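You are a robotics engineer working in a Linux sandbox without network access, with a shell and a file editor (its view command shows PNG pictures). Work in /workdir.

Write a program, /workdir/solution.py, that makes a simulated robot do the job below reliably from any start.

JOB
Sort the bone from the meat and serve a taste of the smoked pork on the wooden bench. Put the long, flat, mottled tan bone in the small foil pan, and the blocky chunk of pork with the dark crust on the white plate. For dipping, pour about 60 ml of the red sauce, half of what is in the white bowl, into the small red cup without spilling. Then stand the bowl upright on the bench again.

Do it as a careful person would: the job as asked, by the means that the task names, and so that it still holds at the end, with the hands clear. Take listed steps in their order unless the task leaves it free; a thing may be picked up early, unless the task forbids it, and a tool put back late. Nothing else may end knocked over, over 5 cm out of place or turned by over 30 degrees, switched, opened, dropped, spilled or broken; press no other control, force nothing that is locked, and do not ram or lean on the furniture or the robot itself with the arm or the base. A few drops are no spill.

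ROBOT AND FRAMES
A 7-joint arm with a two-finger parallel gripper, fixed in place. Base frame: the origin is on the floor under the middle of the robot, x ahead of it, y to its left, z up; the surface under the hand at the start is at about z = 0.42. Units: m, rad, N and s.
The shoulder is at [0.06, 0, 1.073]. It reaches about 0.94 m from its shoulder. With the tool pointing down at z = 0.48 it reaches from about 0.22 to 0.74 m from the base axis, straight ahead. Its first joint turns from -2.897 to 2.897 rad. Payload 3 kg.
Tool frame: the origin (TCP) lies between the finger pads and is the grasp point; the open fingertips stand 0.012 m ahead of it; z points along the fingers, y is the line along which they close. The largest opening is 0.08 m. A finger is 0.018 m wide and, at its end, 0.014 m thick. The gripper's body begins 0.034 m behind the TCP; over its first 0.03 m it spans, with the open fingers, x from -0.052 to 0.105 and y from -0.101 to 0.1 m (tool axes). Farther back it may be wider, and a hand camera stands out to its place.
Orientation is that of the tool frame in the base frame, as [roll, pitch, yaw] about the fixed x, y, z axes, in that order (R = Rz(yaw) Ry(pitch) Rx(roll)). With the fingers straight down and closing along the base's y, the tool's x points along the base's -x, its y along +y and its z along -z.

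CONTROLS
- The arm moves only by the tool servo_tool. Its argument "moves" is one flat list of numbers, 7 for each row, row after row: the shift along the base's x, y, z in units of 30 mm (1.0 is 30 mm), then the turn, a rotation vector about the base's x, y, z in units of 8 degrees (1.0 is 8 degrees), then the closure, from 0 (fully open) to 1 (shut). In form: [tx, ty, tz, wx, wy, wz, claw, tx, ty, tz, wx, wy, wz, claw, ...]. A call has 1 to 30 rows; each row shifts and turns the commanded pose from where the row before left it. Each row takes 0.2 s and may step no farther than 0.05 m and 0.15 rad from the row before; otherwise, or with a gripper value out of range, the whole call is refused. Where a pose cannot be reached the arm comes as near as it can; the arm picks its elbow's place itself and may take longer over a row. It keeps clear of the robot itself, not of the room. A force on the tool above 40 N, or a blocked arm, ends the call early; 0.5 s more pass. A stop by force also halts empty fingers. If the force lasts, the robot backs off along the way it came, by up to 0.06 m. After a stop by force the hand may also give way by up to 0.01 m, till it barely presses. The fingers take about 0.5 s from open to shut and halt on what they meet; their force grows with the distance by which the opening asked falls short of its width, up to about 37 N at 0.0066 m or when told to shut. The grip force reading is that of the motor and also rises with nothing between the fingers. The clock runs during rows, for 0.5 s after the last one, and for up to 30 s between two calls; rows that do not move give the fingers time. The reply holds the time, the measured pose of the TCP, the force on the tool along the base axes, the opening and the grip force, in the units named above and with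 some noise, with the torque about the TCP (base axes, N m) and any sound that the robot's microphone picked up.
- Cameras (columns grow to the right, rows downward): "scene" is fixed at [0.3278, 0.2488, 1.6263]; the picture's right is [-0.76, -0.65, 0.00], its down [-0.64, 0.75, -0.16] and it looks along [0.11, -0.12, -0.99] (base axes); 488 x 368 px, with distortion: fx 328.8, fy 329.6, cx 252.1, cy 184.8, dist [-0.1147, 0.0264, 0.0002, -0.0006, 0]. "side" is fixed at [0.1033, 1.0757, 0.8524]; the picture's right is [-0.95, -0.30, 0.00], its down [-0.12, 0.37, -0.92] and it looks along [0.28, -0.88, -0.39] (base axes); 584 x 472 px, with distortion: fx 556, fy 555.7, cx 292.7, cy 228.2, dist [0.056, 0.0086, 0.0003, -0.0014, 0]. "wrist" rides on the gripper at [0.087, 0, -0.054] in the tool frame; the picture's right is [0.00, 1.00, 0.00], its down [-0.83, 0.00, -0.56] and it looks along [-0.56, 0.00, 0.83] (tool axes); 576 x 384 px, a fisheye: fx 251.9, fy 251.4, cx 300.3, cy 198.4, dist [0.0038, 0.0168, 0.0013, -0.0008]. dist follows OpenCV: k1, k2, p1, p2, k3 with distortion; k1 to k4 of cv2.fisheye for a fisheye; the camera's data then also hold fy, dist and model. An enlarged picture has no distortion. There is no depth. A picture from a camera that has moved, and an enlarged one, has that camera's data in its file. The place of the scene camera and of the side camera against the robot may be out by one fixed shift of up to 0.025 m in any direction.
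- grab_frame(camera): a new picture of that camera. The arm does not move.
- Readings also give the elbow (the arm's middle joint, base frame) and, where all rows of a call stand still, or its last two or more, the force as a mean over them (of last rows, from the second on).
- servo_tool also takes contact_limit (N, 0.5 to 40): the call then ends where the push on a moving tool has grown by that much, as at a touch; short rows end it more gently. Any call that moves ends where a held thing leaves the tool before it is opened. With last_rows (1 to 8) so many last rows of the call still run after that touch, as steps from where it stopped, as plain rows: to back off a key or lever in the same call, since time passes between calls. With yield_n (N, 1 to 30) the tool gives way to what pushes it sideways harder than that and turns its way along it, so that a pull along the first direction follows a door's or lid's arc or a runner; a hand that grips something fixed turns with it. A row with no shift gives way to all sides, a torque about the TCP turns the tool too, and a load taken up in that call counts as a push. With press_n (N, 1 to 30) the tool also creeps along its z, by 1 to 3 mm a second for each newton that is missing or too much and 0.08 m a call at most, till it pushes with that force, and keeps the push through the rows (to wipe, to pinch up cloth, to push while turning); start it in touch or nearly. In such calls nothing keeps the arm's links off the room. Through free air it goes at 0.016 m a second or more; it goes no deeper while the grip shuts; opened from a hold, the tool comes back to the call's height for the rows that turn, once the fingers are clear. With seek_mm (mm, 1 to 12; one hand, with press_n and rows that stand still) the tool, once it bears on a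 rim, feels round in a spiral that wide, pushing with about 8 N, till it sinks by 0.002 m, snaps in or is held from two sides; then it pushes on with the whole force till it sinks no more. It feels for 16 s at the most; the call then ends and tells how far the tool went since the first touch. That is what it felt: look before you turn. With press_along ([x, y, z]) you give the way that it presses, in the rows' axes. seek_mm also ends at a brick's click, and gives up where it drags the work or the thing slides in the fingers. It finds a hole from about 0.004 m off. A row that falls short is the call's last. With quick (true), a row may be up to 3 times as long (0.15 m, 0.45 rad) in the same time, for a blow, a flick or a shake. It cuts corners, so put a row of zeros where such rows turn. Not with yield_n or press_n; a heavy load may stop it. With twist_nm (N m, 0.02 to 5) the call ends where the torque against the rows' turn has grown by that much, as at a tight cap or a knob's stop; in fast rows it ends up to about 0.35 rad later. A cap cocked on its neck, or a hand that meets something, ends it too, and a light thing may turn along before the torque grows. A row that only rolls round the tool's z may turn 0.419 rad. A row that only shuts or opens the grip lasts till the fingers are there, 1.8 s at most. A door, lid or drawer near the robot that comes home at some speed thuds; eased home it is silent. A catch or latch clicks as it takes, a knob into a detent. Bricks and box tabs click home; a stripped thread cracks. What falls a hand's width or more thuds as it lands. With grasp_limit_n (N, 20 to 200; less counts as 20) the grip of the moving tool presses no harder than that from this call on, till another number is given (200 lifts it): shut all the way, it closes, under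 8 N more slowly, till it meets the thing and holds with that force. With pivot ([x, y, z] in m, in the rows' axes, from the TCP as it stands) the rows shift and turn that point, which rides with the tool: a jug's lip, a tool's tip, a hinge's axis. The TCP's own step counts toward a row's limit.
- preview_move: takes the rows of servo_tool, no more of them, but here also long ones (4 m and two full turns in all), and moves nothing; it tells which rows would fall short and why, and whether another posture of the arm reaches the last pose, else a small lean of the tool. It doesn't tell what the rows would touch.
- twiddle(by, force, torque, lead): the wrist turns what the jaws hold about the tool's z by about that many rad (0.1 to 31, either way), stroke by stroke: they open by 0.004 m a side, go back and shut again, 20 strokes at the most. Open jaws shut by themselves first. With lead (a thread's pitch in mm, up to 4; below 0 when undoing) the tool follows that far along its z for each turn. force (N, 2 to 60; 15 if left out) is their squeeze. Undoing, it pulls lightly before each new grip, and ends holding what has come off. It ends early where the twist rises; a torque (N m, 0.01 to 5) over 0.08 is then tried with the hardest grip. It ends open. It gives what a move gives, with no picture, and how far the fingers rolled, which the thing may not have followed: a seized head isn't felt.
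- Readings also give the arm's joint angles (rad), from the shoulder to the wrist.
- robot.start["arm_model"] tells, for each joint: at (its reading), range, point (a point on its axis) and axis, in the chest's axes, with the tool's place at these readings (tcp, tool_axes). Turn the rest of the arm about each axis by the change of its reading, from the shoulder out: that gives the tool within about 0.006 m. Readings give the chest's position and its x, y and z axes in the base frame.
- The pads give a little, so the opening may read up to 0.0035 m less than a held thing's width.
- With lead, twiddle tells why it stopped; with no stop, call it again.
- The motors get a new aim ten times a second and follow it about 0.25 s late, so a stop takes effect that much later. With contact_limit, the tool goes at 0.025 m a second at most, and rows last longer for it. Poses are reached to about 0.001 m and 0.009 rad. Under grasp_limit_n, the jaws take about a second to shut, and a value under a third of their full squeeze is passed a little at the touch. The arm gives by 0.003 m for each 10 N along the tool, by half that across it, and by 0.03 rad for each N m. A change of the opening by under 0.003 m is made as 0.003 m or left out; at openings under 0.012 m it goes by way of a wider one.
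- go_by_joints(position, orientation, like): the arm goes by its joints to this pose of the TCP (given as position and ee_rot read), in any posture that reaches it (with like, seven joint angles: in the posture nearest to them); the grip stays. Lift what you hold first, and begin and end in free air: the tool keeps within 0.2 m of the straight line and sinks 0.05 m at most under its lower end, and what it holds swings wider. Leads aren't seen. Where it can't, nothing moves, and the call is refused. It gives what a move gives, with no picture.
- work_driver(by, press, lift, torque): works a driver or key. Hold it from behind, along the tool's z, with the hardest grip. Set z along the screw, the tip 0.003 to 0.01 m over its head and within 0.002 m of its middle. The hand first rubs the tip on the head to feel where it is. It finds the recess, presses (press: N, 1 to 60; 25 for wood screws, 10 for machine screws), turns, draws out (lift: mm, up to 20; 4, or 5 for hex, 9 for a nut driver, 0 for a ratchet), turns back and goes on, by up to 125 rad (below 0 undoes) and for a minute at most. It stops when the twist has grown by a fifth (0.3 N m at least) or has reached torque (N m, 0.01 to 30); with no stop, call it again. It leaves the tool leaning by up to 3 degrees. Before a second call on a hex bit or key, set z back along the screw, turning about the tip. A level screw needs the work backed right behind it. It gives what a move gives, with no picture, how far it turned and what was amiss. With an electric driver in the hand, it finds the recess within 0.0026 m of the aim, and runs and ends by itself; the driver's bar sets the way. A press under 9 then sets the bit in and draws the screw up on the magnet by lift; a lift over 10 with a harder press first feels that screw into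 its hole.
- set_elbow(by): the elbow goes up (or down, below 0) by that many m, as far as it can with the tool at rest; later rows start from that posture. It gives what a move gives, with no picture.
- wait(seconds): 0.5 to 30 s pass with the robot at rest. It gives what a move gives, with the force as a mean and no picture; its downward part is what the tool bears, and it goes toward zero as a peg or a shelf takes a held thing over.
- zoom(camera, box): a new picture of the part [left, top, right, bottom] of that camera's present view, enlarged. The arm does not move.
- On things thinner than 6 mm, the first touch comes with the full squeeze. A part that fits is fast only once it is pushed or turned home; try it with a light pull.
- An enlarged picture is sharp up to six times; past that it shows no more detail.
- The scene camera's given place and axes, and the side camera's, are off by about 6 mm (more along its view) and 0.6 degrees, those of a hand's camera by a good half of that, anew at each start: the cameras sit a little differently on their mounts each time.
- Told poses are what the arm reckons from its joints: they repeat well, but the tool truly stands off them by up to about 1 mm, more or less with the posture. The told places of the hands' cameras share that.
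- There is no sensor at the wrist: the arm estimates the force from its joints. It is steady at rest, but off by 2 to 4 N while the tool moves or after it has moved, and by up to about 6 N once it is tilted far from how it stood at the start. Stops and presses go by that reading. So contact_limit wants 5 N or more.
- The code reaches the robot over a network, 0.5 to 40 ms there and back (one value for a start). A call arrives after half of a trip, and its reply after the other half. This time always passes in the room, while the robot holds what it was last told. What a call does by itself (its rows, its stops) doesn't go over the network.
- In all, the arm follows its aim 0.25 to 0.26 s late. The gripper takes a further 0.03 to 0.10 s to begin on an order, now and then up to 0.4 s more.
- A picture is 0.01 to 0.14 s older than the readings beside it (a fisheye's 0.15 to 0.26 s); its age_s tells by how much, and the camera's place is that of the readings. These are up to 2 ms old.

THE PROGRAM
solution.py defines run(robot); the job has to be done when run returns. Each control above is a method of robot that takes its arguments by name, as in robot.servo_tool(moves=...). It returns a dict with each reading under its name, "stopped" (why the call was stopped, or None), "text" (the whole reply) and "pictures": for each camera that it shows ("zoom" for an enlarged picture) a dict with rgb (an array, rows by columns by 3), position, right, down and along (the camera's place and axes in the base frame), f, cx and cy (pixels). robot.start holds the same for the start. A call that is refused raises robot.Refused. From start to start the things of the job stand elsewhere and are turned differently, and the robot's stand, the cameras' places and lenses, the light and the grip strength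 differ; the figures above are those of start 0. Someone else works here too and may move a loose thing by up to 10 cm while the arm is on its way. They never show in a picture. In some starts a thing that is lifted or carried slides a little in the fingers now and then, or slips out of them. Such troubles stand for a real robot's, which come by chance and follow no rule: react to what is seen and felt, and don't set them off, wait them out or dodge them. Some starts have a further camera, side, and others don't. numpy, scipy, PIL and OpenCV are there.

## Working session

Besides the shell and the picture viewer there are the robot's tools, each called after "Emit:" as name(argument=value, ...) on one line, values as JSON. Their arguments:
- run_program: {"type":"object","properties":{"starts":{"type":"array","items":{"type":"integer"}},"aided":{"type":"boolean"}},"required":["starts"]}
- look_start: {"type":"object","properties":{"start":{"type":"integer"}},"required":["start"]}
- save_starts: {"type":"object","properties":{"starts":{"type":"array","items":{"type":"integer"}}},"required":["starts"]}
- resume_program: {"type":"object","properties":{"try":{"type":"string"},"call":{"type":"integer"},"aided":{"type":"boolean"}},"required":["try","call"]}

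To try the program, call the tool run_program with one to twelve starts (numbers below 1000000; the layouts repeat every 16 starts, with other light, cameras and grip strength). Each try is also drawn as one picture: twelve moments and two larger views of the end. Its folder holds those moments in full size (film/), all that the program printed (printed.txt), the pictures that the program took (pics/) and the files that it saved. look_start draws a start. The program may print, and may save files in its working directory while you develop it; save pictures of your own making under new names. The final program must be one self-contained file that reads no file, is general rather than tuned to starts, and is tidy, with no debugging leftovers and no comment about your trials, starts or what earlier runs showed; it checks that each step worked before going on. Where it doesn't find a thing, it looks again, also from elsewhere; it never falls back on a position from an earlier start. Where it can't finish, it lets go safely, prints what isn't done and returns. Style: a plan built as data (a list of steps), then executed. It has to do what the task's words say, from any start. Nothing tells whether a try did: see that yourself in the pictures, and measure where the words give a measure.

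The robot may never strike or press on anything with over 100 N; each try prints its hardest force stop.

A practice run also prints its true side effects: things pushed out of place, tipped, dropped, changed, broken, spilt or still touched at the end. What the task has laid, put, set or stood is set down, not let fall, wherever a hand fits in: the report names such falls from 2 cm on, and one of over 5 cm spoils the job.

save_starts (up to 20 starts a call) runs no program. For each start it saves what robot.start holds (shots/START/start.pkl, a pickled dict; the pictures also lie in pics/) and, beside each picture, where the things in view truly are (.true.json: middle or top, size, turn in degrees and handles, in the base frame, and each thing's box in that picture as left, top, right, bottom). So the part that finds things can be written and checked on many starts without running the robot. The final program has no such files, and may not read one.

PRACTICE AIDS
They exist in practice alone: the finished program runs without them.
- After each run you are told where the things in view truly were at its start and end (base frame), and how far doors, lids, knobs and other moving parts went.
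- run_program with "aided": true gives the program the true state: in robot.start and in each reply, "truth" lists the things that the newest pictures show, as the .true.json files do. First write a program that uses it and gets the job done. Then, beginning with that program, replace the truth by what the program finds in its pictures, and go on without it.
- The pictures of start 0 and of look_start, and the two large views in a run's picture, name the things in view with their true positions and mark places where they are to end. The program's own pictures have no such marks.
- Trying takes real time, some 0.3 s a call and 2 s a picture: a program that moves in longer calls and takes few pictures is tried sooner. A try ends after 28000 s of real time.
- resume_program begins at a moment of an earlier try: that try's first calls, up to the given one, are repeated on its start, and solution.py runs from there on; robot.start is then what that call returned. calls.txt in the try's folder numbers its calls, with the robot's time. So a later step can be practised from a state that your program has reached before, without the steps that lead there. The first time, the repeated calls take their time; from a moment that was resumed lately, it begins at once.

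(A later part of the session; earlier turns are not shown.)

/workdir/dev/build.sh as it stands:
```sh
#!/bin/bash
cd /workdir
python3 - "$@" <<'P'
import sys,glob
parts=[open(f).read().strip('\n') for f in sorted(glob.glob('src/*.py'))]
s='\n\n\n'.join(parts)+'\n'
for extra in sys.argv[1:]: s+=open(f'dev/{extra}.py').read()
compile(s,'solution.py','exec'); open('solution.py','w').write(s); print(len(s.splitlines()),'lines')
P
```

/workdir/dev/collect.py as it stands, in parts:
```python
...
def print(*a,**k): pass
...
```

```bash
cd /workdir; dev/build.sh; cp solution.py dev/solution_v5.py; awk 'length>125{print FNR": "length}' solution.py; python3 - <<'P'
import ast,re,collections
s=open('/workdir/solution.py').read(); t=ast.parse(s)
names=collections.Counter(re.findall(r'[A-Za-z_]\w*',s))
defs=[n.name for n in ast.walk(t) if isinstance(n,(ast.FunctionDef,ast.ClassDef))]+[x.id for n in t.body if isinstance(n,ast.Assign) for tg in n.targets for x in ast.walk(tg) if isinstance(x,ast.Name)]
print('unused:',[d for d in defs if names[d]<2])
for f in ast.walk(t):
    if isinstance(f,ast.FunctionDef):
        st={x.id for x in ast.walk(f) if isinstance(x,ast.Name) and isinstance(x.ctx,ast.Store)}|{a.arg for a in f.args.args}
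        ld={x.id for x in ast.walk(f) if isinstance(x,ast.Name) and isinstance(x.ctx,ast.Load)}
        if st-ld-{'_','self'}: print(f.name,st-ld-{'_','self'})
print(re.findall(r'.*(?:truth|open\(|pickle|debug).*',s))
P
```

```text
1422 lines
unused: ['run']
[]
```

Emit:
run_program(starts=[158,159,160,161,162,163,164,165,166,167,168,169])

```text
start 158: the program ran to its end; ended at 440 s after 180 calls; force stops 0; side effects: none; picture: runs/073_start158/film.png
truly, at the start (base frame, m): shoulder bone middle [0.38, 0.436, 0.426], turned 0.0 degrees; small foil water pan middle [0.623, 0.351, 0.445], turned -92.0 degrees; piece of pork middle [0.566, 0.142, 0.447], turned -117.0 degrees; side plate middle [0.539, -0.22, 0.43], turned -27.0 degrees; sauce bowl middle [0.359, 0.177, 0.451], turned -73.0 degrees; ramekin middle [0.58, 0.038, 0.443], turned 179.0 degrees; right deck bench top [0.49, -0.15, 0.42], turned -90.0 degrees
truly, at the end (base frame, m): shoulder bone middle [0.625, 0.355, 0.43], turned 74.0 degrees; small foil water pan middle [0.623, 0.351, 0.445], turned -92.0 degrees; piece of pork middle [0.54, -0.224, 0.453], turned 157.0 degrees; side plate middle [0.539, -0.22, 0.43], turned -27.0 degrees; sauce bowl middle [0.36, 0.178, 0.451], turned -80.0 degrees; ramekin middle [0.58, 0.038, 0.443], turned 179.0 degrees; right deck bench top [0.49, -0.15, 0.42], turned -90.0 degrees
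About 55 ml of sauce are in the cup and 54 ml in the bowl.
The job is done.

start 159: the program ran to its end; ended at 547 s after 226 calls; force stops 0; side effects: spilled 25 ml or g; something was spilt; picture: runs/073_start159/film.png
truly, at the start (base frame, m): shoulder bone middle [0.357, 0.25, 0.426], turned 148.0 degrees; small foil water pan middle [0.633, 0.303, 0.445], turned -82.0 degrees; piece of pork middle [0.641, 0.053, 0.447], turned 149.0 degrees; side plate middle [0.523, -0.462, 0.43], turned 32.0 degrees; sauce bowl middle [0.394, 0.049, 0.451], turned -180.0 degrees; ramekin middle [0.433, -0.197, 0.443], turned -30.0 degrees; right deck bench top [0.49, -0.15, 0.42], turned -90.0 degrees
truly, at the end (base frame, m): shoulder bone middle [0.631, 0.3, 0.43], turned -101.0 degrees; small foil water pan middle [0.633, 0.303, 0.445], turned -82.0 degrees; piece of pork middle [0.522, -0.468, 0.453], turned 135.0 degrees; side plate middle [0.523, -0.462, 0.43], turned 32.0 degrees; sauce bowl middle [0.398, 0.046, 0.451], turned -172.0 degrees; ramekin middle [0.433, -0.197, 0.443], turned -30.0 degrees; right deck bench top [0.49, -0.15, 0.42], turned -90.0 degrees
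Trying to put the pork on the plate: a move was stopped in row 9: the held thing left the tool.
While letting go: the pork slipped out of the fingers.
Trying to pour the sauce and stand the bowl: a move was stopped in row 30: the held thing left the tool.
While letting go: the bowl slipped out of the fingers.
About 52 ml of sauce are in the cup and 29 ml in the bowl.
Not done: pour without spilling.

start 160: the program ran to its end; ended at 449 s after 181 calls; force stops 0; side effects: none; picture: runs/073_start160/film.png
truly, at the start (base frame, m): shoulder bone middle [0.347, 0.209, 0.426], turned 2.0 degrees; small foil water pan middle [0.603, 0.352, 0.445], turned -119.0 degrees; piece of pork middle [0.59, 0.064, 0.447], turned -133.0 degrees; side plate middle [0.579, -0.309, 0.43], turned 96.0 degrees; sauce bowl middle [0.428, 0.021, 0.451], turned -75.0 degrees; ramekin middle [0.336, -0.188, 0.443], turned -35.0 degrees; right deck bench top [0.49, 0.15, 0.42], turned -90.0 degrees
truly, at the end (base frame, m): shoulder bone middle [0.598, 0.345, 0.43], turned 33.0 degrees; small foil water pan middle [0.603, 0.352, 0.445], turned -119.0 degrees; piece of pork middle [0.575, -0.311, 0.453], turned -121.0 degrees; side plate middle [0.579, -0.309, 0.43], turned 96.0 degrees; sauce bowl middle [0.429, 0.019, 0.451], turned -74.0 degrees; ramekin middle [0.336, -0.188, 0.443], turned -35.0 degrees; right deck bench top [0.49, 0.15, 0.42], turned -90.0 degrees
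About 55 ml of sauce are in the cup and 50 ml in the bowl.
The job is done.

start 161: the program ran to its end; ended at 477 s after 194 calls; force stops 0; side effects: none; picture: runs/073_start161/film.png
truly, at the start (base frame, m): shoulder bone middle [0.35, 0.168, 0.426], turned -61.0 degrees; small foil water pan middle [0.627, 0.258, 0.445], turned 82.0 degrees; piece of pork middle [0.574, -0.279, 0.447], turned 174.0 degrees; side plate middle [0.408, -0.557, 0.43], turned -87.0 degrees; sauce bowl middle [0.448, -0.096, 0.451], turned -155.0 degrees; ramekin middle [0.364, -0.28, 0.443], turned -176.0 degrees; right deck bench top [0.49, -0.1, 0.42], turned -90.0 degrees
truly, at the end (base frame, m): shoulder bone middle [0.627, 0.255, 0.43], turned -116.0 degrees; small foil water pan middle [0.628, 0.258, 0.445], turned 82.0 degrees; piece of pork middle [0.405, -0.562, 0.453], turned 122.0 degrees; side plate middle [0.408, -0.557, 0.43], turned -87.0 degrees; sauce bowl middle [0.449, -0.096, 0.451], turned -158.0 degrees; ramekin middle [0.364, -0.28, 0.443], turned -176.0 degrees; right deck bench top [0.49, -0.1, 0.42], turned -90.0 degrees
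Trying to put the bone in the foil pan: a move was stopped in row 7: the held thing left the tool.
While letting go: the bone slipped out of the fingers.
About 62 ml of sauce are in the cup and 45 ml in the bowl.
The job is done.

start 162: the program ran to its end; ended at 444 s after 188 calls; force stops 0; side effects: none; picture: runs/073_start162/film.png
truly, at the start (base frame, m): shoulder bone middle [0.38, 0.331, 0.426], turned 0.0 degrees; small foil water pan middle [0.58, 0.331, 0.445], turned -90.0 degrees; piece of pork middle [0.552, 0.071, 0.447], turned 69.0 degrees; side plate middle [0.509, -0.326, 0.43], turned 142.0 degrees; sauce bowl middle [0.354, 0.138, 0.451], turned -103.0 degrees; ramekin middle [0.492, -0.07, 0.443], turned -146.0 degrees; right deck bench top [0.49, -0.25, 0.42], turned -90.0 degrees; meat claw middle [0.45, 0.559, 0.431], turned -90.0 degrees
truly, at the end (base frame, m): shoulder bone middle [0.58, 0.334, 0.43], turned 72.0 degrees; small foil water pan middle [0.58, 0.331, 0.445], turned -90.0 degrees; piece of pork middle [0.511, -0.331, 0.453], turned 58.0 degrees; side plate middle [0.509, -0.326, 0.43], turned 142.0 degrees; sauce bowl middle [0.355, 0.139, 0.451], turned -103.0 degrees; ramekin middle [0.492, -0.07, 0.443], turned -146.0 degrees; right deck bench top [0.49, -0.25, 0.42], turned -90.0 degrees
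About 60 ml of sauce are in the cup and 47 ml in the bowl.
The job is done.

start 163: the program ran to its end; ended at 459 s after 185 calls; force stops 0; side effects: none; picture: runs/073_start163/film.png
truly, at the start (base frame, m): shoulder bone middle [0.462, 0.315, 0.426], turned -165.0 degrees; small foil water pan middle [0.661, 0.305, 0.445], turned -85.0 degrees; piece of pork middle [0.63, 0.021, 0.447], turned 51.0 degrees; side plate middle [0.573, -0.381, 0.43], turned 153.0 degrees; sauce bowl middle [0.441, 0.143, 0.451], turned -123.0 degrees; ramekin middle [0.508, -0.08, 0.443], turned 29.0 degrees; right deck bench top [0.54, -0.1, 0.42], turned -90.0 degrees
truly, at the end (base frame, m): shoulder bone middle [0.65, 0.293, 0.43], turned 95.0 degrees; small foil water pan middle [0.661, 0.305, 0.445], turned -85.0 degrees; piece of pork middle [0.573, -0.379, 0.453], turned 55.0 degrees; side plate middle [0.573, -0.381, 0.43], turned 153.0 degrees; sauce bowl middle [0.441, 0.143, 0.451], turned -124.0 degrees; ramekin middle [0.508, -0.08, 0.443], turned 29.0 degrees; right deck bench top [0.54, -0.1, 0.42], turned -90.0 degrees
About 61 ml of sauce are in the cup and 47 ml in the bowl.
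The job is done.

start 164: the program ran to its end; ended at 455 s after 189 calls; force stops 0; side effects: none; picture: runs/073_start164/film.png
truly, at the start (base frame, m): shoulder bone middle [0.609, -0.038, 0.426], turned 40.0 degrees; small foil water pan middle [0.721, -0.17, 0.445], turned -135.0 degrees; piece of pork middle [0.545, -0.289, 0.447], turned -82.0 degrees; side plate middle [0.161, -0.519, 0.43], turned -63.0 degrees; sauce bowl middle [0.436, -0.175, 0.451], turned 55.0 degrees; ramekin middle [0.351, -0.359, 0.443], turned 47.0 degrees; right deck bench top [0.311, -0.453, 0.42], turned -135.0 degrees
truly, at the end (base frame, m): shoulder bone middle [0.712, -0.165, 0.43], turned 57.0 degrees; small foil water pan middle [0.721, -0.17, 0.445], turned -135.0 degrees; piece of pork middle [0.161, -0.517, 0.453], turned -79.0 degrees; side plate middle [0.161, -0.519, 0.43], turned -63.0 degrees; sauce bowl middle [0.436, -0.175, 0.451], turned 62.0 degrees; ramekin middle [0.351, -0.359, 0.443], turned 47.0 degrees; right deck bench top [0.311, -0.453, 0.42], turned -135.0 degrees
About 59 ml of sauce are in the cup and 45 ml in the bowl.
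The job is done.

start 165: the program ran to its end; ended at 428 s after 182 calls; force stops 0; side effects: none; picture: runs/073_start165/film.png
truly, at the start (base frame, m): shoulder bone middle [0.445, 0.293, 0.426], turned -87.0 degrees; small foil water pan middle [0.611, 0.421, 0.445], turned 11.0 degrees; piece of pork middle [0.545, 0.265, 0.447], turned 168.0 degrees; side plate middle [0.615, -0.348, 0.43], turned 93.0 degrees; sauce bowl middle [0.392, 0.062, 0.451], turned 136.0 degrees; ramekin middle [0.563, 0.009, 0.443], turned 65.0 degrees; right deck bench top [0.49, 0.15, 0.42], turned -90.0 degrees
truly, at the end (base frame, m): shoulder bone middle [0.6, 0.409, 0.43], turned -1.0 degrees; small foil water pan middle [0.611, 0.421, 0.445], turned 11.0 degrees; piece of pork middle [0.613, -0.352, 0.453], turned 59.0 degrees; side plate middle [0.615, -0.348, 0.43], turned 93.0 degrees; sauce bowl middle [0.391, 0.063, 0.451], turned 129.0 degrees; ramekin middle [0.563, 0.009, 0.443], turned 65.0 degrees; right deck bench top [0.49, 0.15, 0.42], turned -90.0 degrees
About 60 ml of sauce are in the cup and 42 ml in the bowl.
The job is done.

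start 166: the program ran to its end; ended at 519 s after 199 calls; force stops 1, the hardest at 40 N; side effects: none; picture: runs/073_start166/film.png
truly, at the start (base frame, m): shoulder bone middle [0.38, 0.437, 0.426], turned 0.0 degrees; small foil water pan middle [0.58, 0.437, 0.445], turned -90.0 degrees; piece of pork middle [0.623, 0.082, 0.447], turned 73.0 degrees; side plate middle [0.554, -0.351, 0.43], turned 2.0 degrees; sauce bowl middle [0.411, 0.159, 0.451], turned -49.0 degrees; ramekin middle [0.329, -0.067, 0.443], turned -100.0 degrees; right deck bench top [0.49, -0.15, 0.42], turned -90.0 degrees
truly, at the end (base frame, m): shoulder bone middle [0.583, 0.442, 0.43], turned 72.0 degrees; small foil water pan middle [0.58, 0.437, 0.445], turned -90.0 degrees; piece of pork middle [0.552, -0.35, 0.453], turned 61.0 degrees; side plate middle [0.554, -0.351, 0.43], turned 2.0 degrees; sauce bowl middle [0.41, 0.157, 0.451], turned -50.0 degrees; ramekin middle [0.329, -0.067, 0.443], turned -100.0 degrees; right deck bench top [0.49, -0.15, 0.42], turned -90.0 degrees
About 57 ml of sauce are in the cup and 47 ml in the bowl.
The job is done.

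start 167: the program ran to its end; ended at 417 s after 178 calls; force stops 0; side effects: shoulder bone was let fall 2 cm into its place; picture: runs/073_start167/film.png
truly, at the start (base frame, m): shoulder bone middle [0.336, 0.529, 0.426], turned 38.0 degrees; small foil water pan middle [0.542, 0.487, 0.445], turned -76.0 degrees; piece of pork middle [0.606, 0.186, 0.447], turned 171.0 degrees; side plate middle [0.54, -0.155, 0.43], turned 142.0 degrees; sauce bowl middle [0.442, 0.255, 0.451], turned -166.0 degrees; ramekin middle [0.399, 0.095, 0.443], turned -25.0 degrees; right deck bench top [0.49, 0.25, 0.42], turned -90.0 degrees
truly, at the end (base frame, m): shoulder bone middle [0.544, 0.482, 0.43], turned 77.0 degrees; small foil water pan middle [0.541, 0.487, 0.445], turned -76.0 degrees; piece of pork middle [0.546, -0.157, 0.453], turned 163.0 degrees; side plate middle [0.54, -0.155, 0.43], turned 142.0 degrees; sauce bowl middle [0.442, 0.256, 0.451], turned -163.0 degrees; ramekin middle [0.399, 0.095, 0.443], turned -25.0 degrees; right deck bench top [0.49, 0.25, 0.42], turned -90.0 degrees
About 61 ml of sauce are in the cup and 47 ml in the bowl.
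The job is done.

start 168: the program ran to its end; ended at 491 s after 204 calls; force stops 0; side effects: none; picture: runs/073_start168/film.png
truly, at the start (base frame, m): shoulder bone middle [0.41, 0.389, 0.426], turned -4.0 degrees; small foil water pan middle [0.63, 0.372, 0.445], turned -90.0 degrees; piece of pork middle [0.629, 0.143, 0.447], turned -42.0 degrees; side plate middle [0.432, -0.29, 0.43], turned -70.0 degrees; sauce bowl middle [0.444, 0.236, 0.451], turned -84.0 degrees; ramekin middle [0.398, 0.021, 0.443], turned -42.0 degrees; right deck bench top [0.54, -0.1, 0.42], turned -90.0 degrees
truly, at the end (base frame, m): shoulder bone middle [0.641, 0.361, 0.43], turned 85.0 degrees; small foil water pan middle [0.63, 0.372, 0.445], turned -90.0 degrees; piece of pork middle [0.433, -0.29, 0.453], turned -128.0 degrees; side plate middle [0.432, -0.29, 0.43], turned -70.0 degrees; sauce bowl middle [0.443, 0.236, 0.451], turned -82.0 degrees; ramekin middle [0.398, 0.021, 0.443], turned -42.0 degrees; right deck bench top [0.54, -0.1, 0.42], turned -90.0 degrees
About 62 ml of sauce are in the cup and 45 ml in the bowl.
The job is done.

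start 169: the program ran to its end; ended at 444 s after 181 calls; force stops 0; side effects: none; picture: runs/073_start169/film.png
truly, at the start (base frame, m): shoulder bone middle [0.355, 0.303, 0.426], turned 13.0 degrees; small foil water pan middle [0.58, 0.368, 0.445], turned -90.0 degrees; piece of pork middle [0.623, 0.056, 0.447], turned 49.0 degrees; side plate middle [0.384, -0.342, 0.43], turned 31.0 degrees; sauce bowl middle [0.417, 0.145, 0.451], turned 72.0 degrees; ramekin middle [0.486, -0.051, 0.443], turned -125.0 degrees; right deck bench top [0.49, -0.15, 0.42], turned -90.0 degrees
truly, at the end (base frame, m): shoulder bone middle [0.577, 0.372, 0.43], turned 87.0 degrees; small foil water pan middle [0.58, 0.368, 0.445], turned -90.0 degrees; piece of pork middle [0.382, -0.345, 0.453], turned 42.0 degrees; side plate middle [0.384, -0.342, 0.43], turned 31.0 degrees; sauce bowl middle [0.417, 0.143, 0.451], turned 73.0 degrees; ramekin middle [0.486, -0.051, 0.443], turned -125.0 degrees; right deck bench top [0.49, -0.15, 0.42], turned -90.0 degrees
About 57 ml of sauce are in the cup and 49 ml in the bowl.
The job is done.
```

View /workdir/runs/073_start159/film.png

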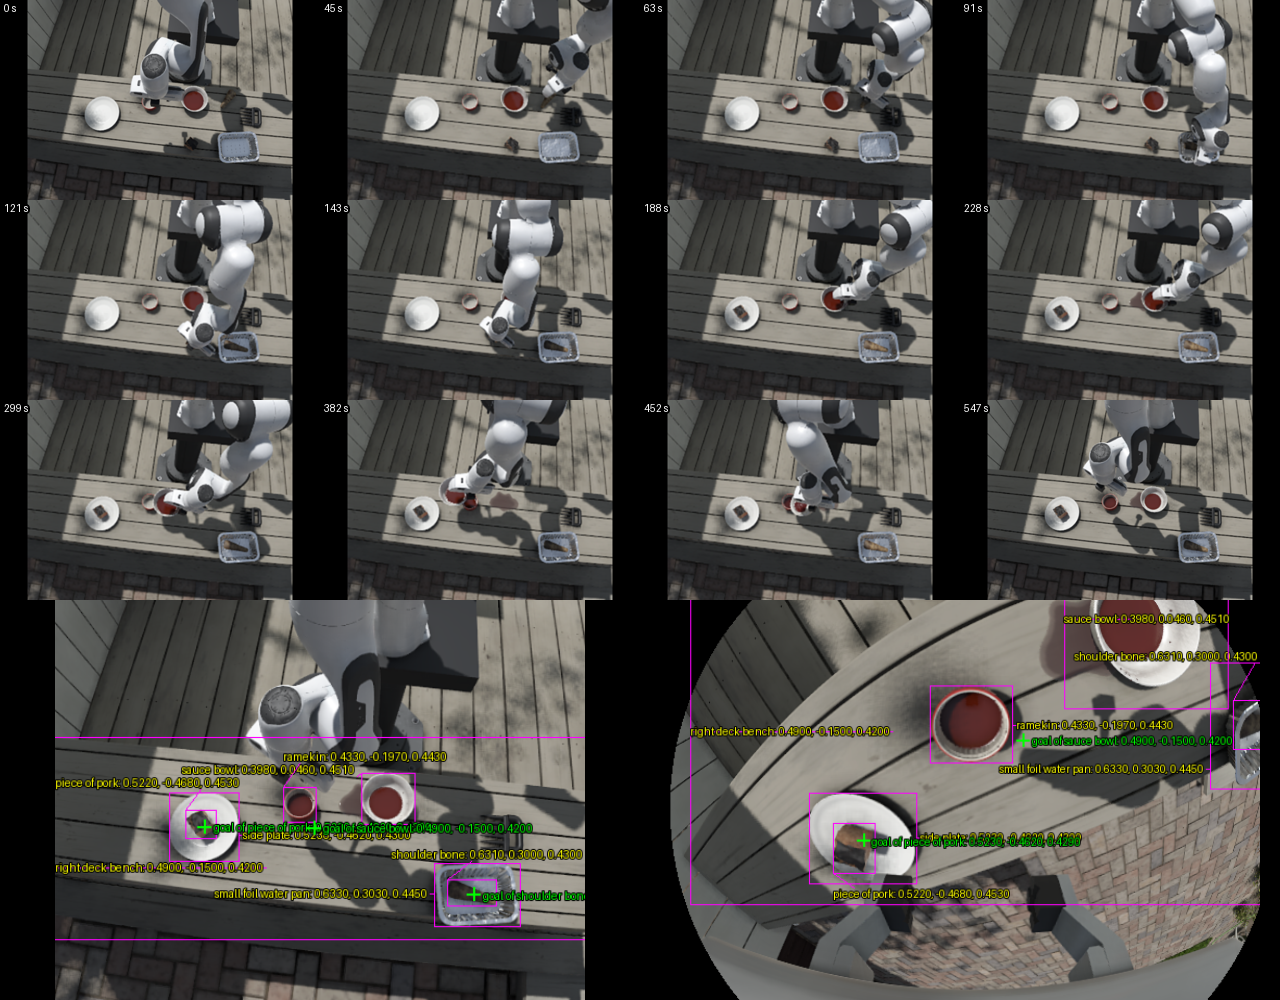

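View /workdir/runs/073_start166/film.png

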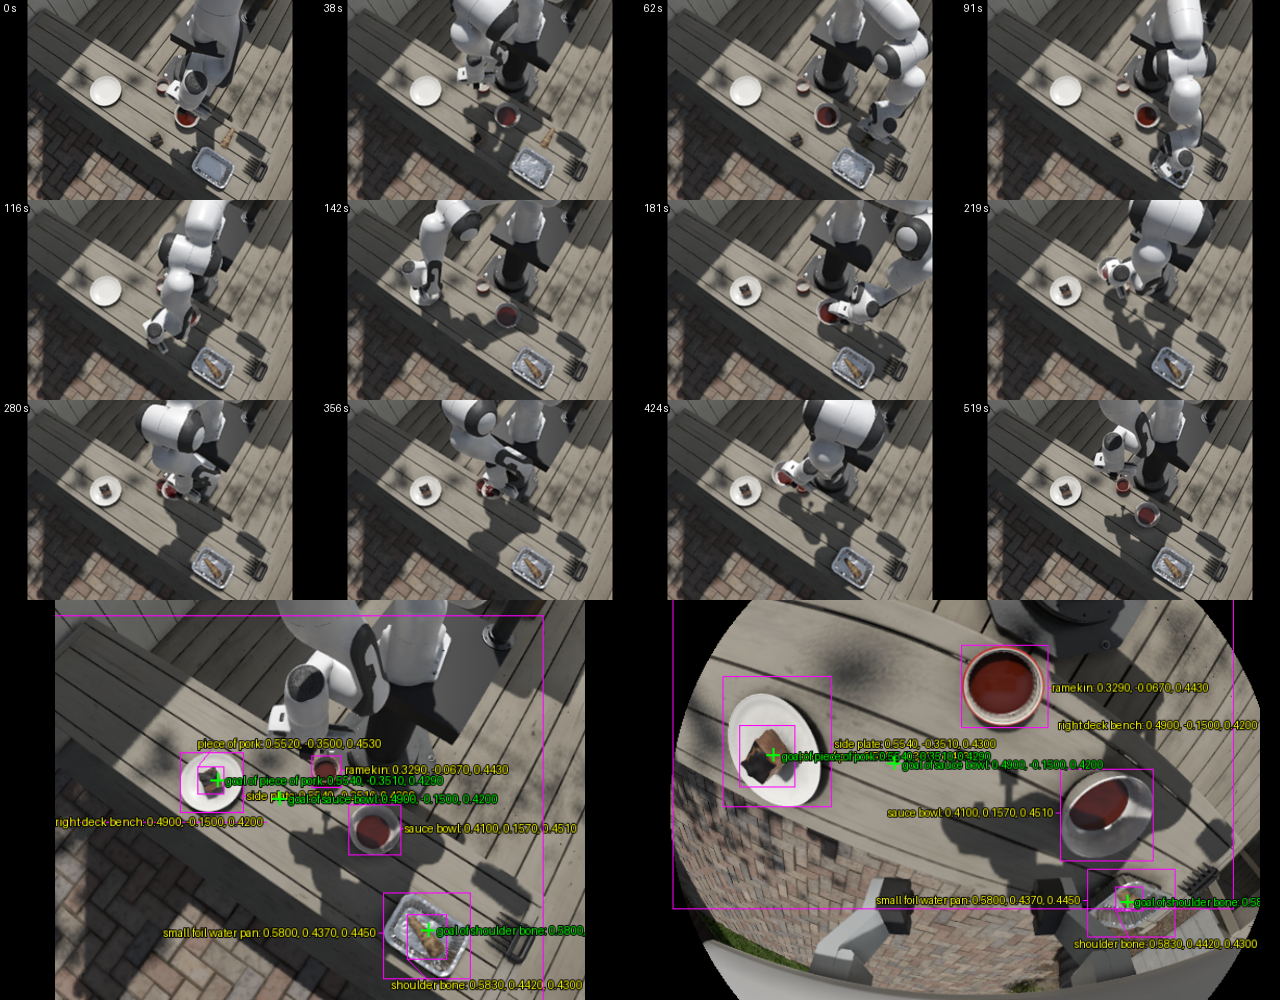

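```bash
cd /workdir; sed -n 20,50p runs/073_start166/calls.txt | tr '\n' ';'; echo; echo; sed -n 20,45p runs/066_start150/calls.txt | tr '\n' ';'; echo; echo; grep -n -B8 -A2 " wait" runs/073_start159/calls.txt | cut -d: -f2- | cut -d- -f2- | tr '\n' ';'
```

```text
20 38.6 s zoom;21 43.3 s servo_tool;22 43.4 s grab_frame;23 46.5 s servo_tool;24 46.5 s grab_frame;25 50.4 s preview_move;26 52.8 s servo_tool;27 52.8 s grab_frame;28 53.7 s grab_frame;29 55.5 s servo_tool;30 61.7 s servo_tool;31 61.7 s grab_frame;32 64.4 s servo_tool;33 65.8 s servo_tool;34 66.6 s servo_tool;35 69.1 s servo_tool;36 70.8 s servo_tool;37 71.1 s preview_move;38 76.0 s servo_tool;39 76.1 s grab_frame;40 77.1 s grab_frame;41 79.0 s servo_tool;42 79.0 s grab_frame;43 80.1 s preview_move;44 85.2 s servo_tool;45 88.2 s servo_tool;46 91.2 s servo_tool;47 92.9 s servo_tool;48 94.3 s servo_tool;49 96.6 s servo_tool;50 96.7 s grab_frame;

20 38.9 s zoom;21 43.6 s servo_tool;22 43.7 s grab_frame;23 47.8 s preview_move;24 50.7 s servo_tool;25 50.7 s grab_frame;26 51.6 s grab_frame;27 53.5 s servo_tool;28 59.7 s servo_tool;29 59.7 s grab_frame;30 62.6 s servo_tool;31 65.5 s servo_tool;32 67.3 s servo_tool;33 67.5 s preview_move;34 73.2 s servo_tool;35 73.3 s grab_frame;36 74.2 s grab_frame;37 75.9 s servo_tool;38 76.0 s grab_frame;39 76.9 s preview_move;40 82.2 s servo_tool;41 84.8 s servo_tool;42 87.8 s servo_tool;43 89.3 s servo_tool;44 90.7 s servo_tool;45 93.4 s servo_tool;

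55 108.3 s servo_tool;56 113.2 s servo_tool;57 113.3 s grab_frame;58 115.6 s servo_tool;59 118.8 s servo_tool;60 120.5 s servo_tool;61 120.6 s preview_move;62 123.0 s servo_tool;63 125.1 s wait;64 127.2 s servo_tool;65 127.3 s grab_frame;-;101 183.6 s grab_frame;102 187.8 s servo_tool;103 187.9 s grab_frame;104 189.5 s servo_tool;105 193.2 s servo_tool;106 196.6 s servo_tool;107 196.6 s grab_frame;108 203.8 s servo_tool;109 205.8 s wait;110 209.2 s servo_tool;111 209.2 s grab_frame;-;149 316.5 s grab_frame;150 319.3 s servo_tool;151 319.3 s grab_frame;152 322.0 s servo_tool;153 322.0 s grab_frame;154 324.8 s servo_tool;155 324.8 s grab_frame;156 326.8 s servo_tool;157 331.3 s wait;158 336.8 s servo_tool;159 343.4 s servo_tool;-;186 431.3 s grab_frame;187 433.9 s servo_tool;188 433.9 s grab_frame;189 436.5 s servo_tool;190 436.6 s grab_frame;191 439.1 s servo_tool;192 439.1 s grab_frame;193 441.0 s servo_tool;194 445.6 s wait;195 452.1 s servo_tool;196 453.6 s servo_tool;
```

Emit:
run_program(starts=[170,171,172,173])

```text
start 170: the program ran to its end; ended at 467 s after 191 calls; force stops 0; side effects: none; picture: runs/074_start170/film.png
truly, at the start (base frame, m): shoulder bone middle [0.568, 0.03, 0.426], turned -45.0 degrees; small foil water pan middle [0.709, -0.111, 0.445], turned -135.0 degrees; piece of pork middle [0.58, -0.211, 0.447], turned 138.0 degrees; side plate middle [0.194, -0.436, 0.43], turned -115.0 degrees; sauce bowl middle [0.429, -0.089, 0.451], turned 39.0 degrees; ramekin middle [0.33, -0.267, 0.443], turned 93.0 degrees; right deck bench top [0.24, -0.453, 0.42], turned -135.0 degrees; meat claw middle [0.779, 0.142, 0.431], turned -135.0 degrees
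truly, at the end (base frame, m): shoulder bone middle [0.713, -0.108, 0.43], turned 32.0 degrees; small foil water pan middle [0.709, -0.111, 0.445], turned -135.0 degrees; piece of pork middle [0.197, -0.44, 0.453], turned 17.0 degrees; side plate middle [0.194, -0.436, 0.43], turned -115.0 degrees; sauce bowl middle [0.427, -0.09, 0.451], turned 41.0 degrees; ramekin middle [0.33, -0.267, 0.443], turned 93.0 degrees; right deck bench top [0.24, -0.453, 0.42], turned -135.0 degrees
About 61 ml of sauce are in the cup and 47 ml in the bowl.
The job is done.

start 171: the program ran to its end; ended at 563 s after 206 calls; force stops 0; side effects: none; picture: runs/074_start171/film.png
truly, at the start (base frame, m): shoulder bone middle [0.336, 0.272, 0.426], turned -175.0 degrees; small foil water pan middle [0.619, 0.328, 0.445], turned 179.0 degrees; piece of pork middle [0.591, 0.147, 0.447], turned -129.0 degrees; side plate middle [0.591, -0.333, 0.43], turned -60.0 degrees; sauce bowl middle [0.447, 0.062, 0.451], turned 97.0 degrees; ramekin middle [0.337, -0.269, 0.443], turned -17.0 degrees; right deck bench top [0.49, 0.05, 0.42], turned -90.0 degrees; meat claw middle [0.45, 0.497, 0.431], turned -90.0 degrees
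truly, at the end (base frame, m): shoulder bone middle [0.616, 0.324, 0.43], turned -170.0 degrees; small foil water pan middle [0.619, 0.328, 0.445], turned 179.0 degrees; piece of pork middle [0.591, -0.34, 0.453], turned 147.0 degrees; side plate middle [0.591, -0.333, 0.43], turned -60.0 degrees; sauce bowl middle [0.447, 0.061, 0.451], turned 96.0 degrees; ramekin middle [0.337, -0.269, 0.443], turned -17.0 degrees; right deck bench top [0.49, 0.05, 0.42], turned -90.0 degrees
About 59 ml of sauce are in the cup and 47 ml in the bowl.
The job is done.

start 172: the program ran to its end; ended at 448 s after 185 calls; force stops 0; side effects: none; picture: runs/074_start172/film.png
truly, at the start (base frame, m): shoulder bone middle [0.393, 0.121, 0.426], turned 123.0 degrees; small foil water pan middle [0.59, 0.118, 0.445], turned -7.0 degrees; piece of pork middle [0.629, -0.08, 0.447], turned -79.0 degrees; side plate middle [0.44, -0.484, 0.43], turned 76.0 degrees; sauce bowl middle [0.466, -0.149, 0.451], turned -177.0 degrees; ramekin middle [0.402, -0.294, 0.443], turned -79.0 degrees; right deck bench top [0.54, -0.15, 0.42], turned -90.0 degrees; meat claw middle [0.5, 0.34, 0.431], turned -90.0 degrees
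truly, at the end (base frame, m): shoulder bone middle [0.593, 0.116, 0.43], turned 3.0 degrees; small foil water pan middle [0.59, 0.118, 0.445], turned -7.0 degrees; piece of pork middle [0.444, -0.483, 0.453], turned -142.0 degrees; side plate middle [0.44, -0.484, 0.43], turned 76.0 degrees; sauce bowl middle [0.467, -0.149, 0.451], turned 178.0 degrees; ramekin middle [0.402, -0.294, 0.443], turned -79.0 degrees; right deck bench top [0.54, -0.15, 0.42], turned -90.0 degrees
About 60 ml of sauce are in the cup and 52 ml in the bowl.
The job is done.

start 173: the program ran to its end; ended at 430 s after 180 calls; force stops 0; side effects: none; picture: runs/074_start173/film.png
truly, at the start (base frame, m): shoulder bone middle [0.453, 0.403, 0.426], turned -99.0 degrees; small foil water pan middle [0.614, 0.324, 0.445], turned -85.0 degrees; piece of pork middle [0.696, -0.115, 0.447], turned 82.0 degrees; side plate middle [0.43, -0.244, 0.43], turned -90.0 degrees; sauce bowl middle [0.415, 0.122, 0.451], turned -176.0 degrees; ramekin middle [0.583, 0.027, 0.443], turned -11.0 degrees; right deck bench top [0.54, 0.1, 0.42], turned -90.0 degrees
truly, at the end (base frame, m): shoulder bone middle [0.613, 0.323, 0.43], turned 102.0 degrees; small foil water pan middle [0.614, 0.324, 0.445], turned -85.0 degrees; piece of pork middle [0.427, -0.244, 0.453], turned 61.0 degrees; side plate middle [0.43, -0.244, 0.43], turned -90.0 degrees; sauce bowl middle [0.414, 0.124, 0.451], turned -172.0 degrees; ramekin middle [0.583, 0.027, 0.443], turned -11.0 degrees; right deck bench top [0.54, 0.1, 0.42], turned -90.0 degrees
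About 57 ml of sauce are in the cup and 49 ml in the bowl.
The job is done.
```

```bash
cd /workdir; cmp solution.py runs/074_start173/solution.py && cmp solution.py runs/073_start158/solution.py && echo same; python3 - <<'P'
import glob,cv2,numpy as np
ims=[]
for d in sorted(glob.glob('runs/07[34]_start*')):
    im=cv2.imread(d+'/film.png')[600:1000,668:1260]; im=cv2.resize(im,(414,280),interpolation=cv2.INTER_AREA)
    cv2.putText(im,d[-3:],(4,272),0,.7,(255,255,255),2); ims.append(im)
cv2.imwrite('view/a.png',np.vstack([np.hstack(ims[i:i+4]) for i in range(0,16,4)]))
P
grep -h About runs/07[34]_start*/printed.txt | awk '{print $2}' | sort -n | tr '\n' ' '
```

```text
same
52 55 55 57 57 57 59 59 60 60 60 61 61 61 62 62 
```

View /workdir/view/a.png

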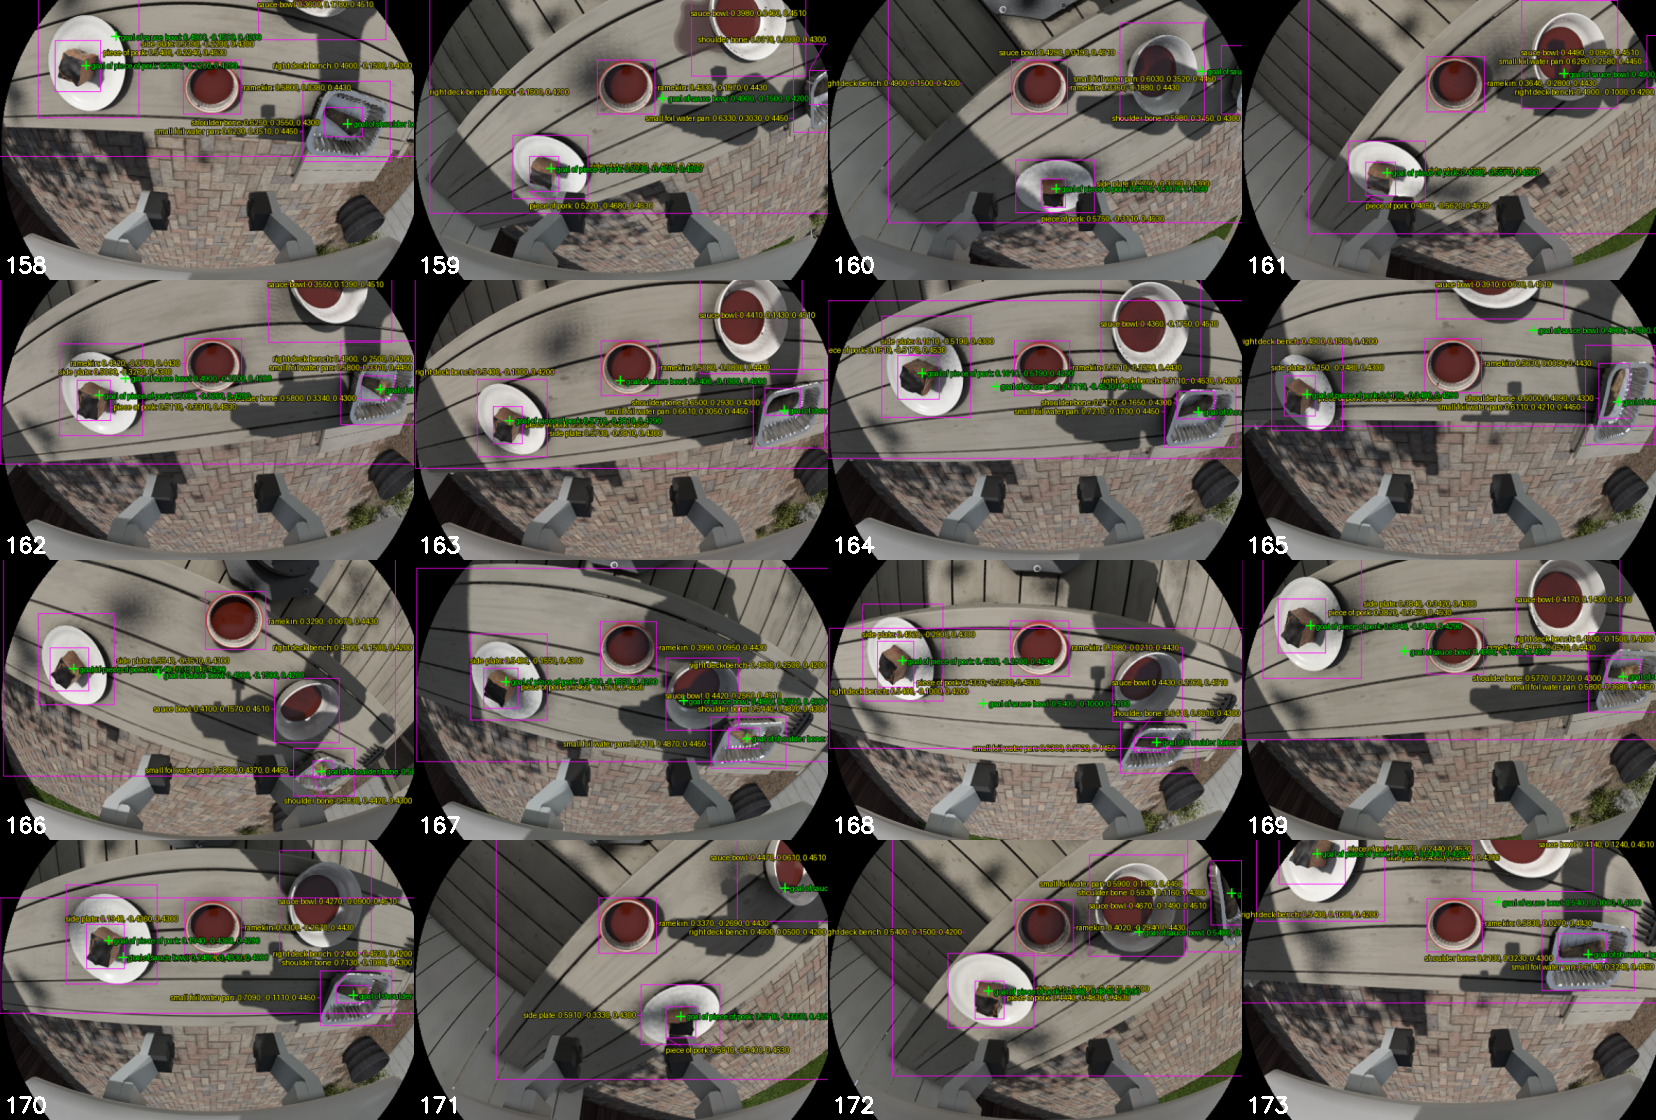

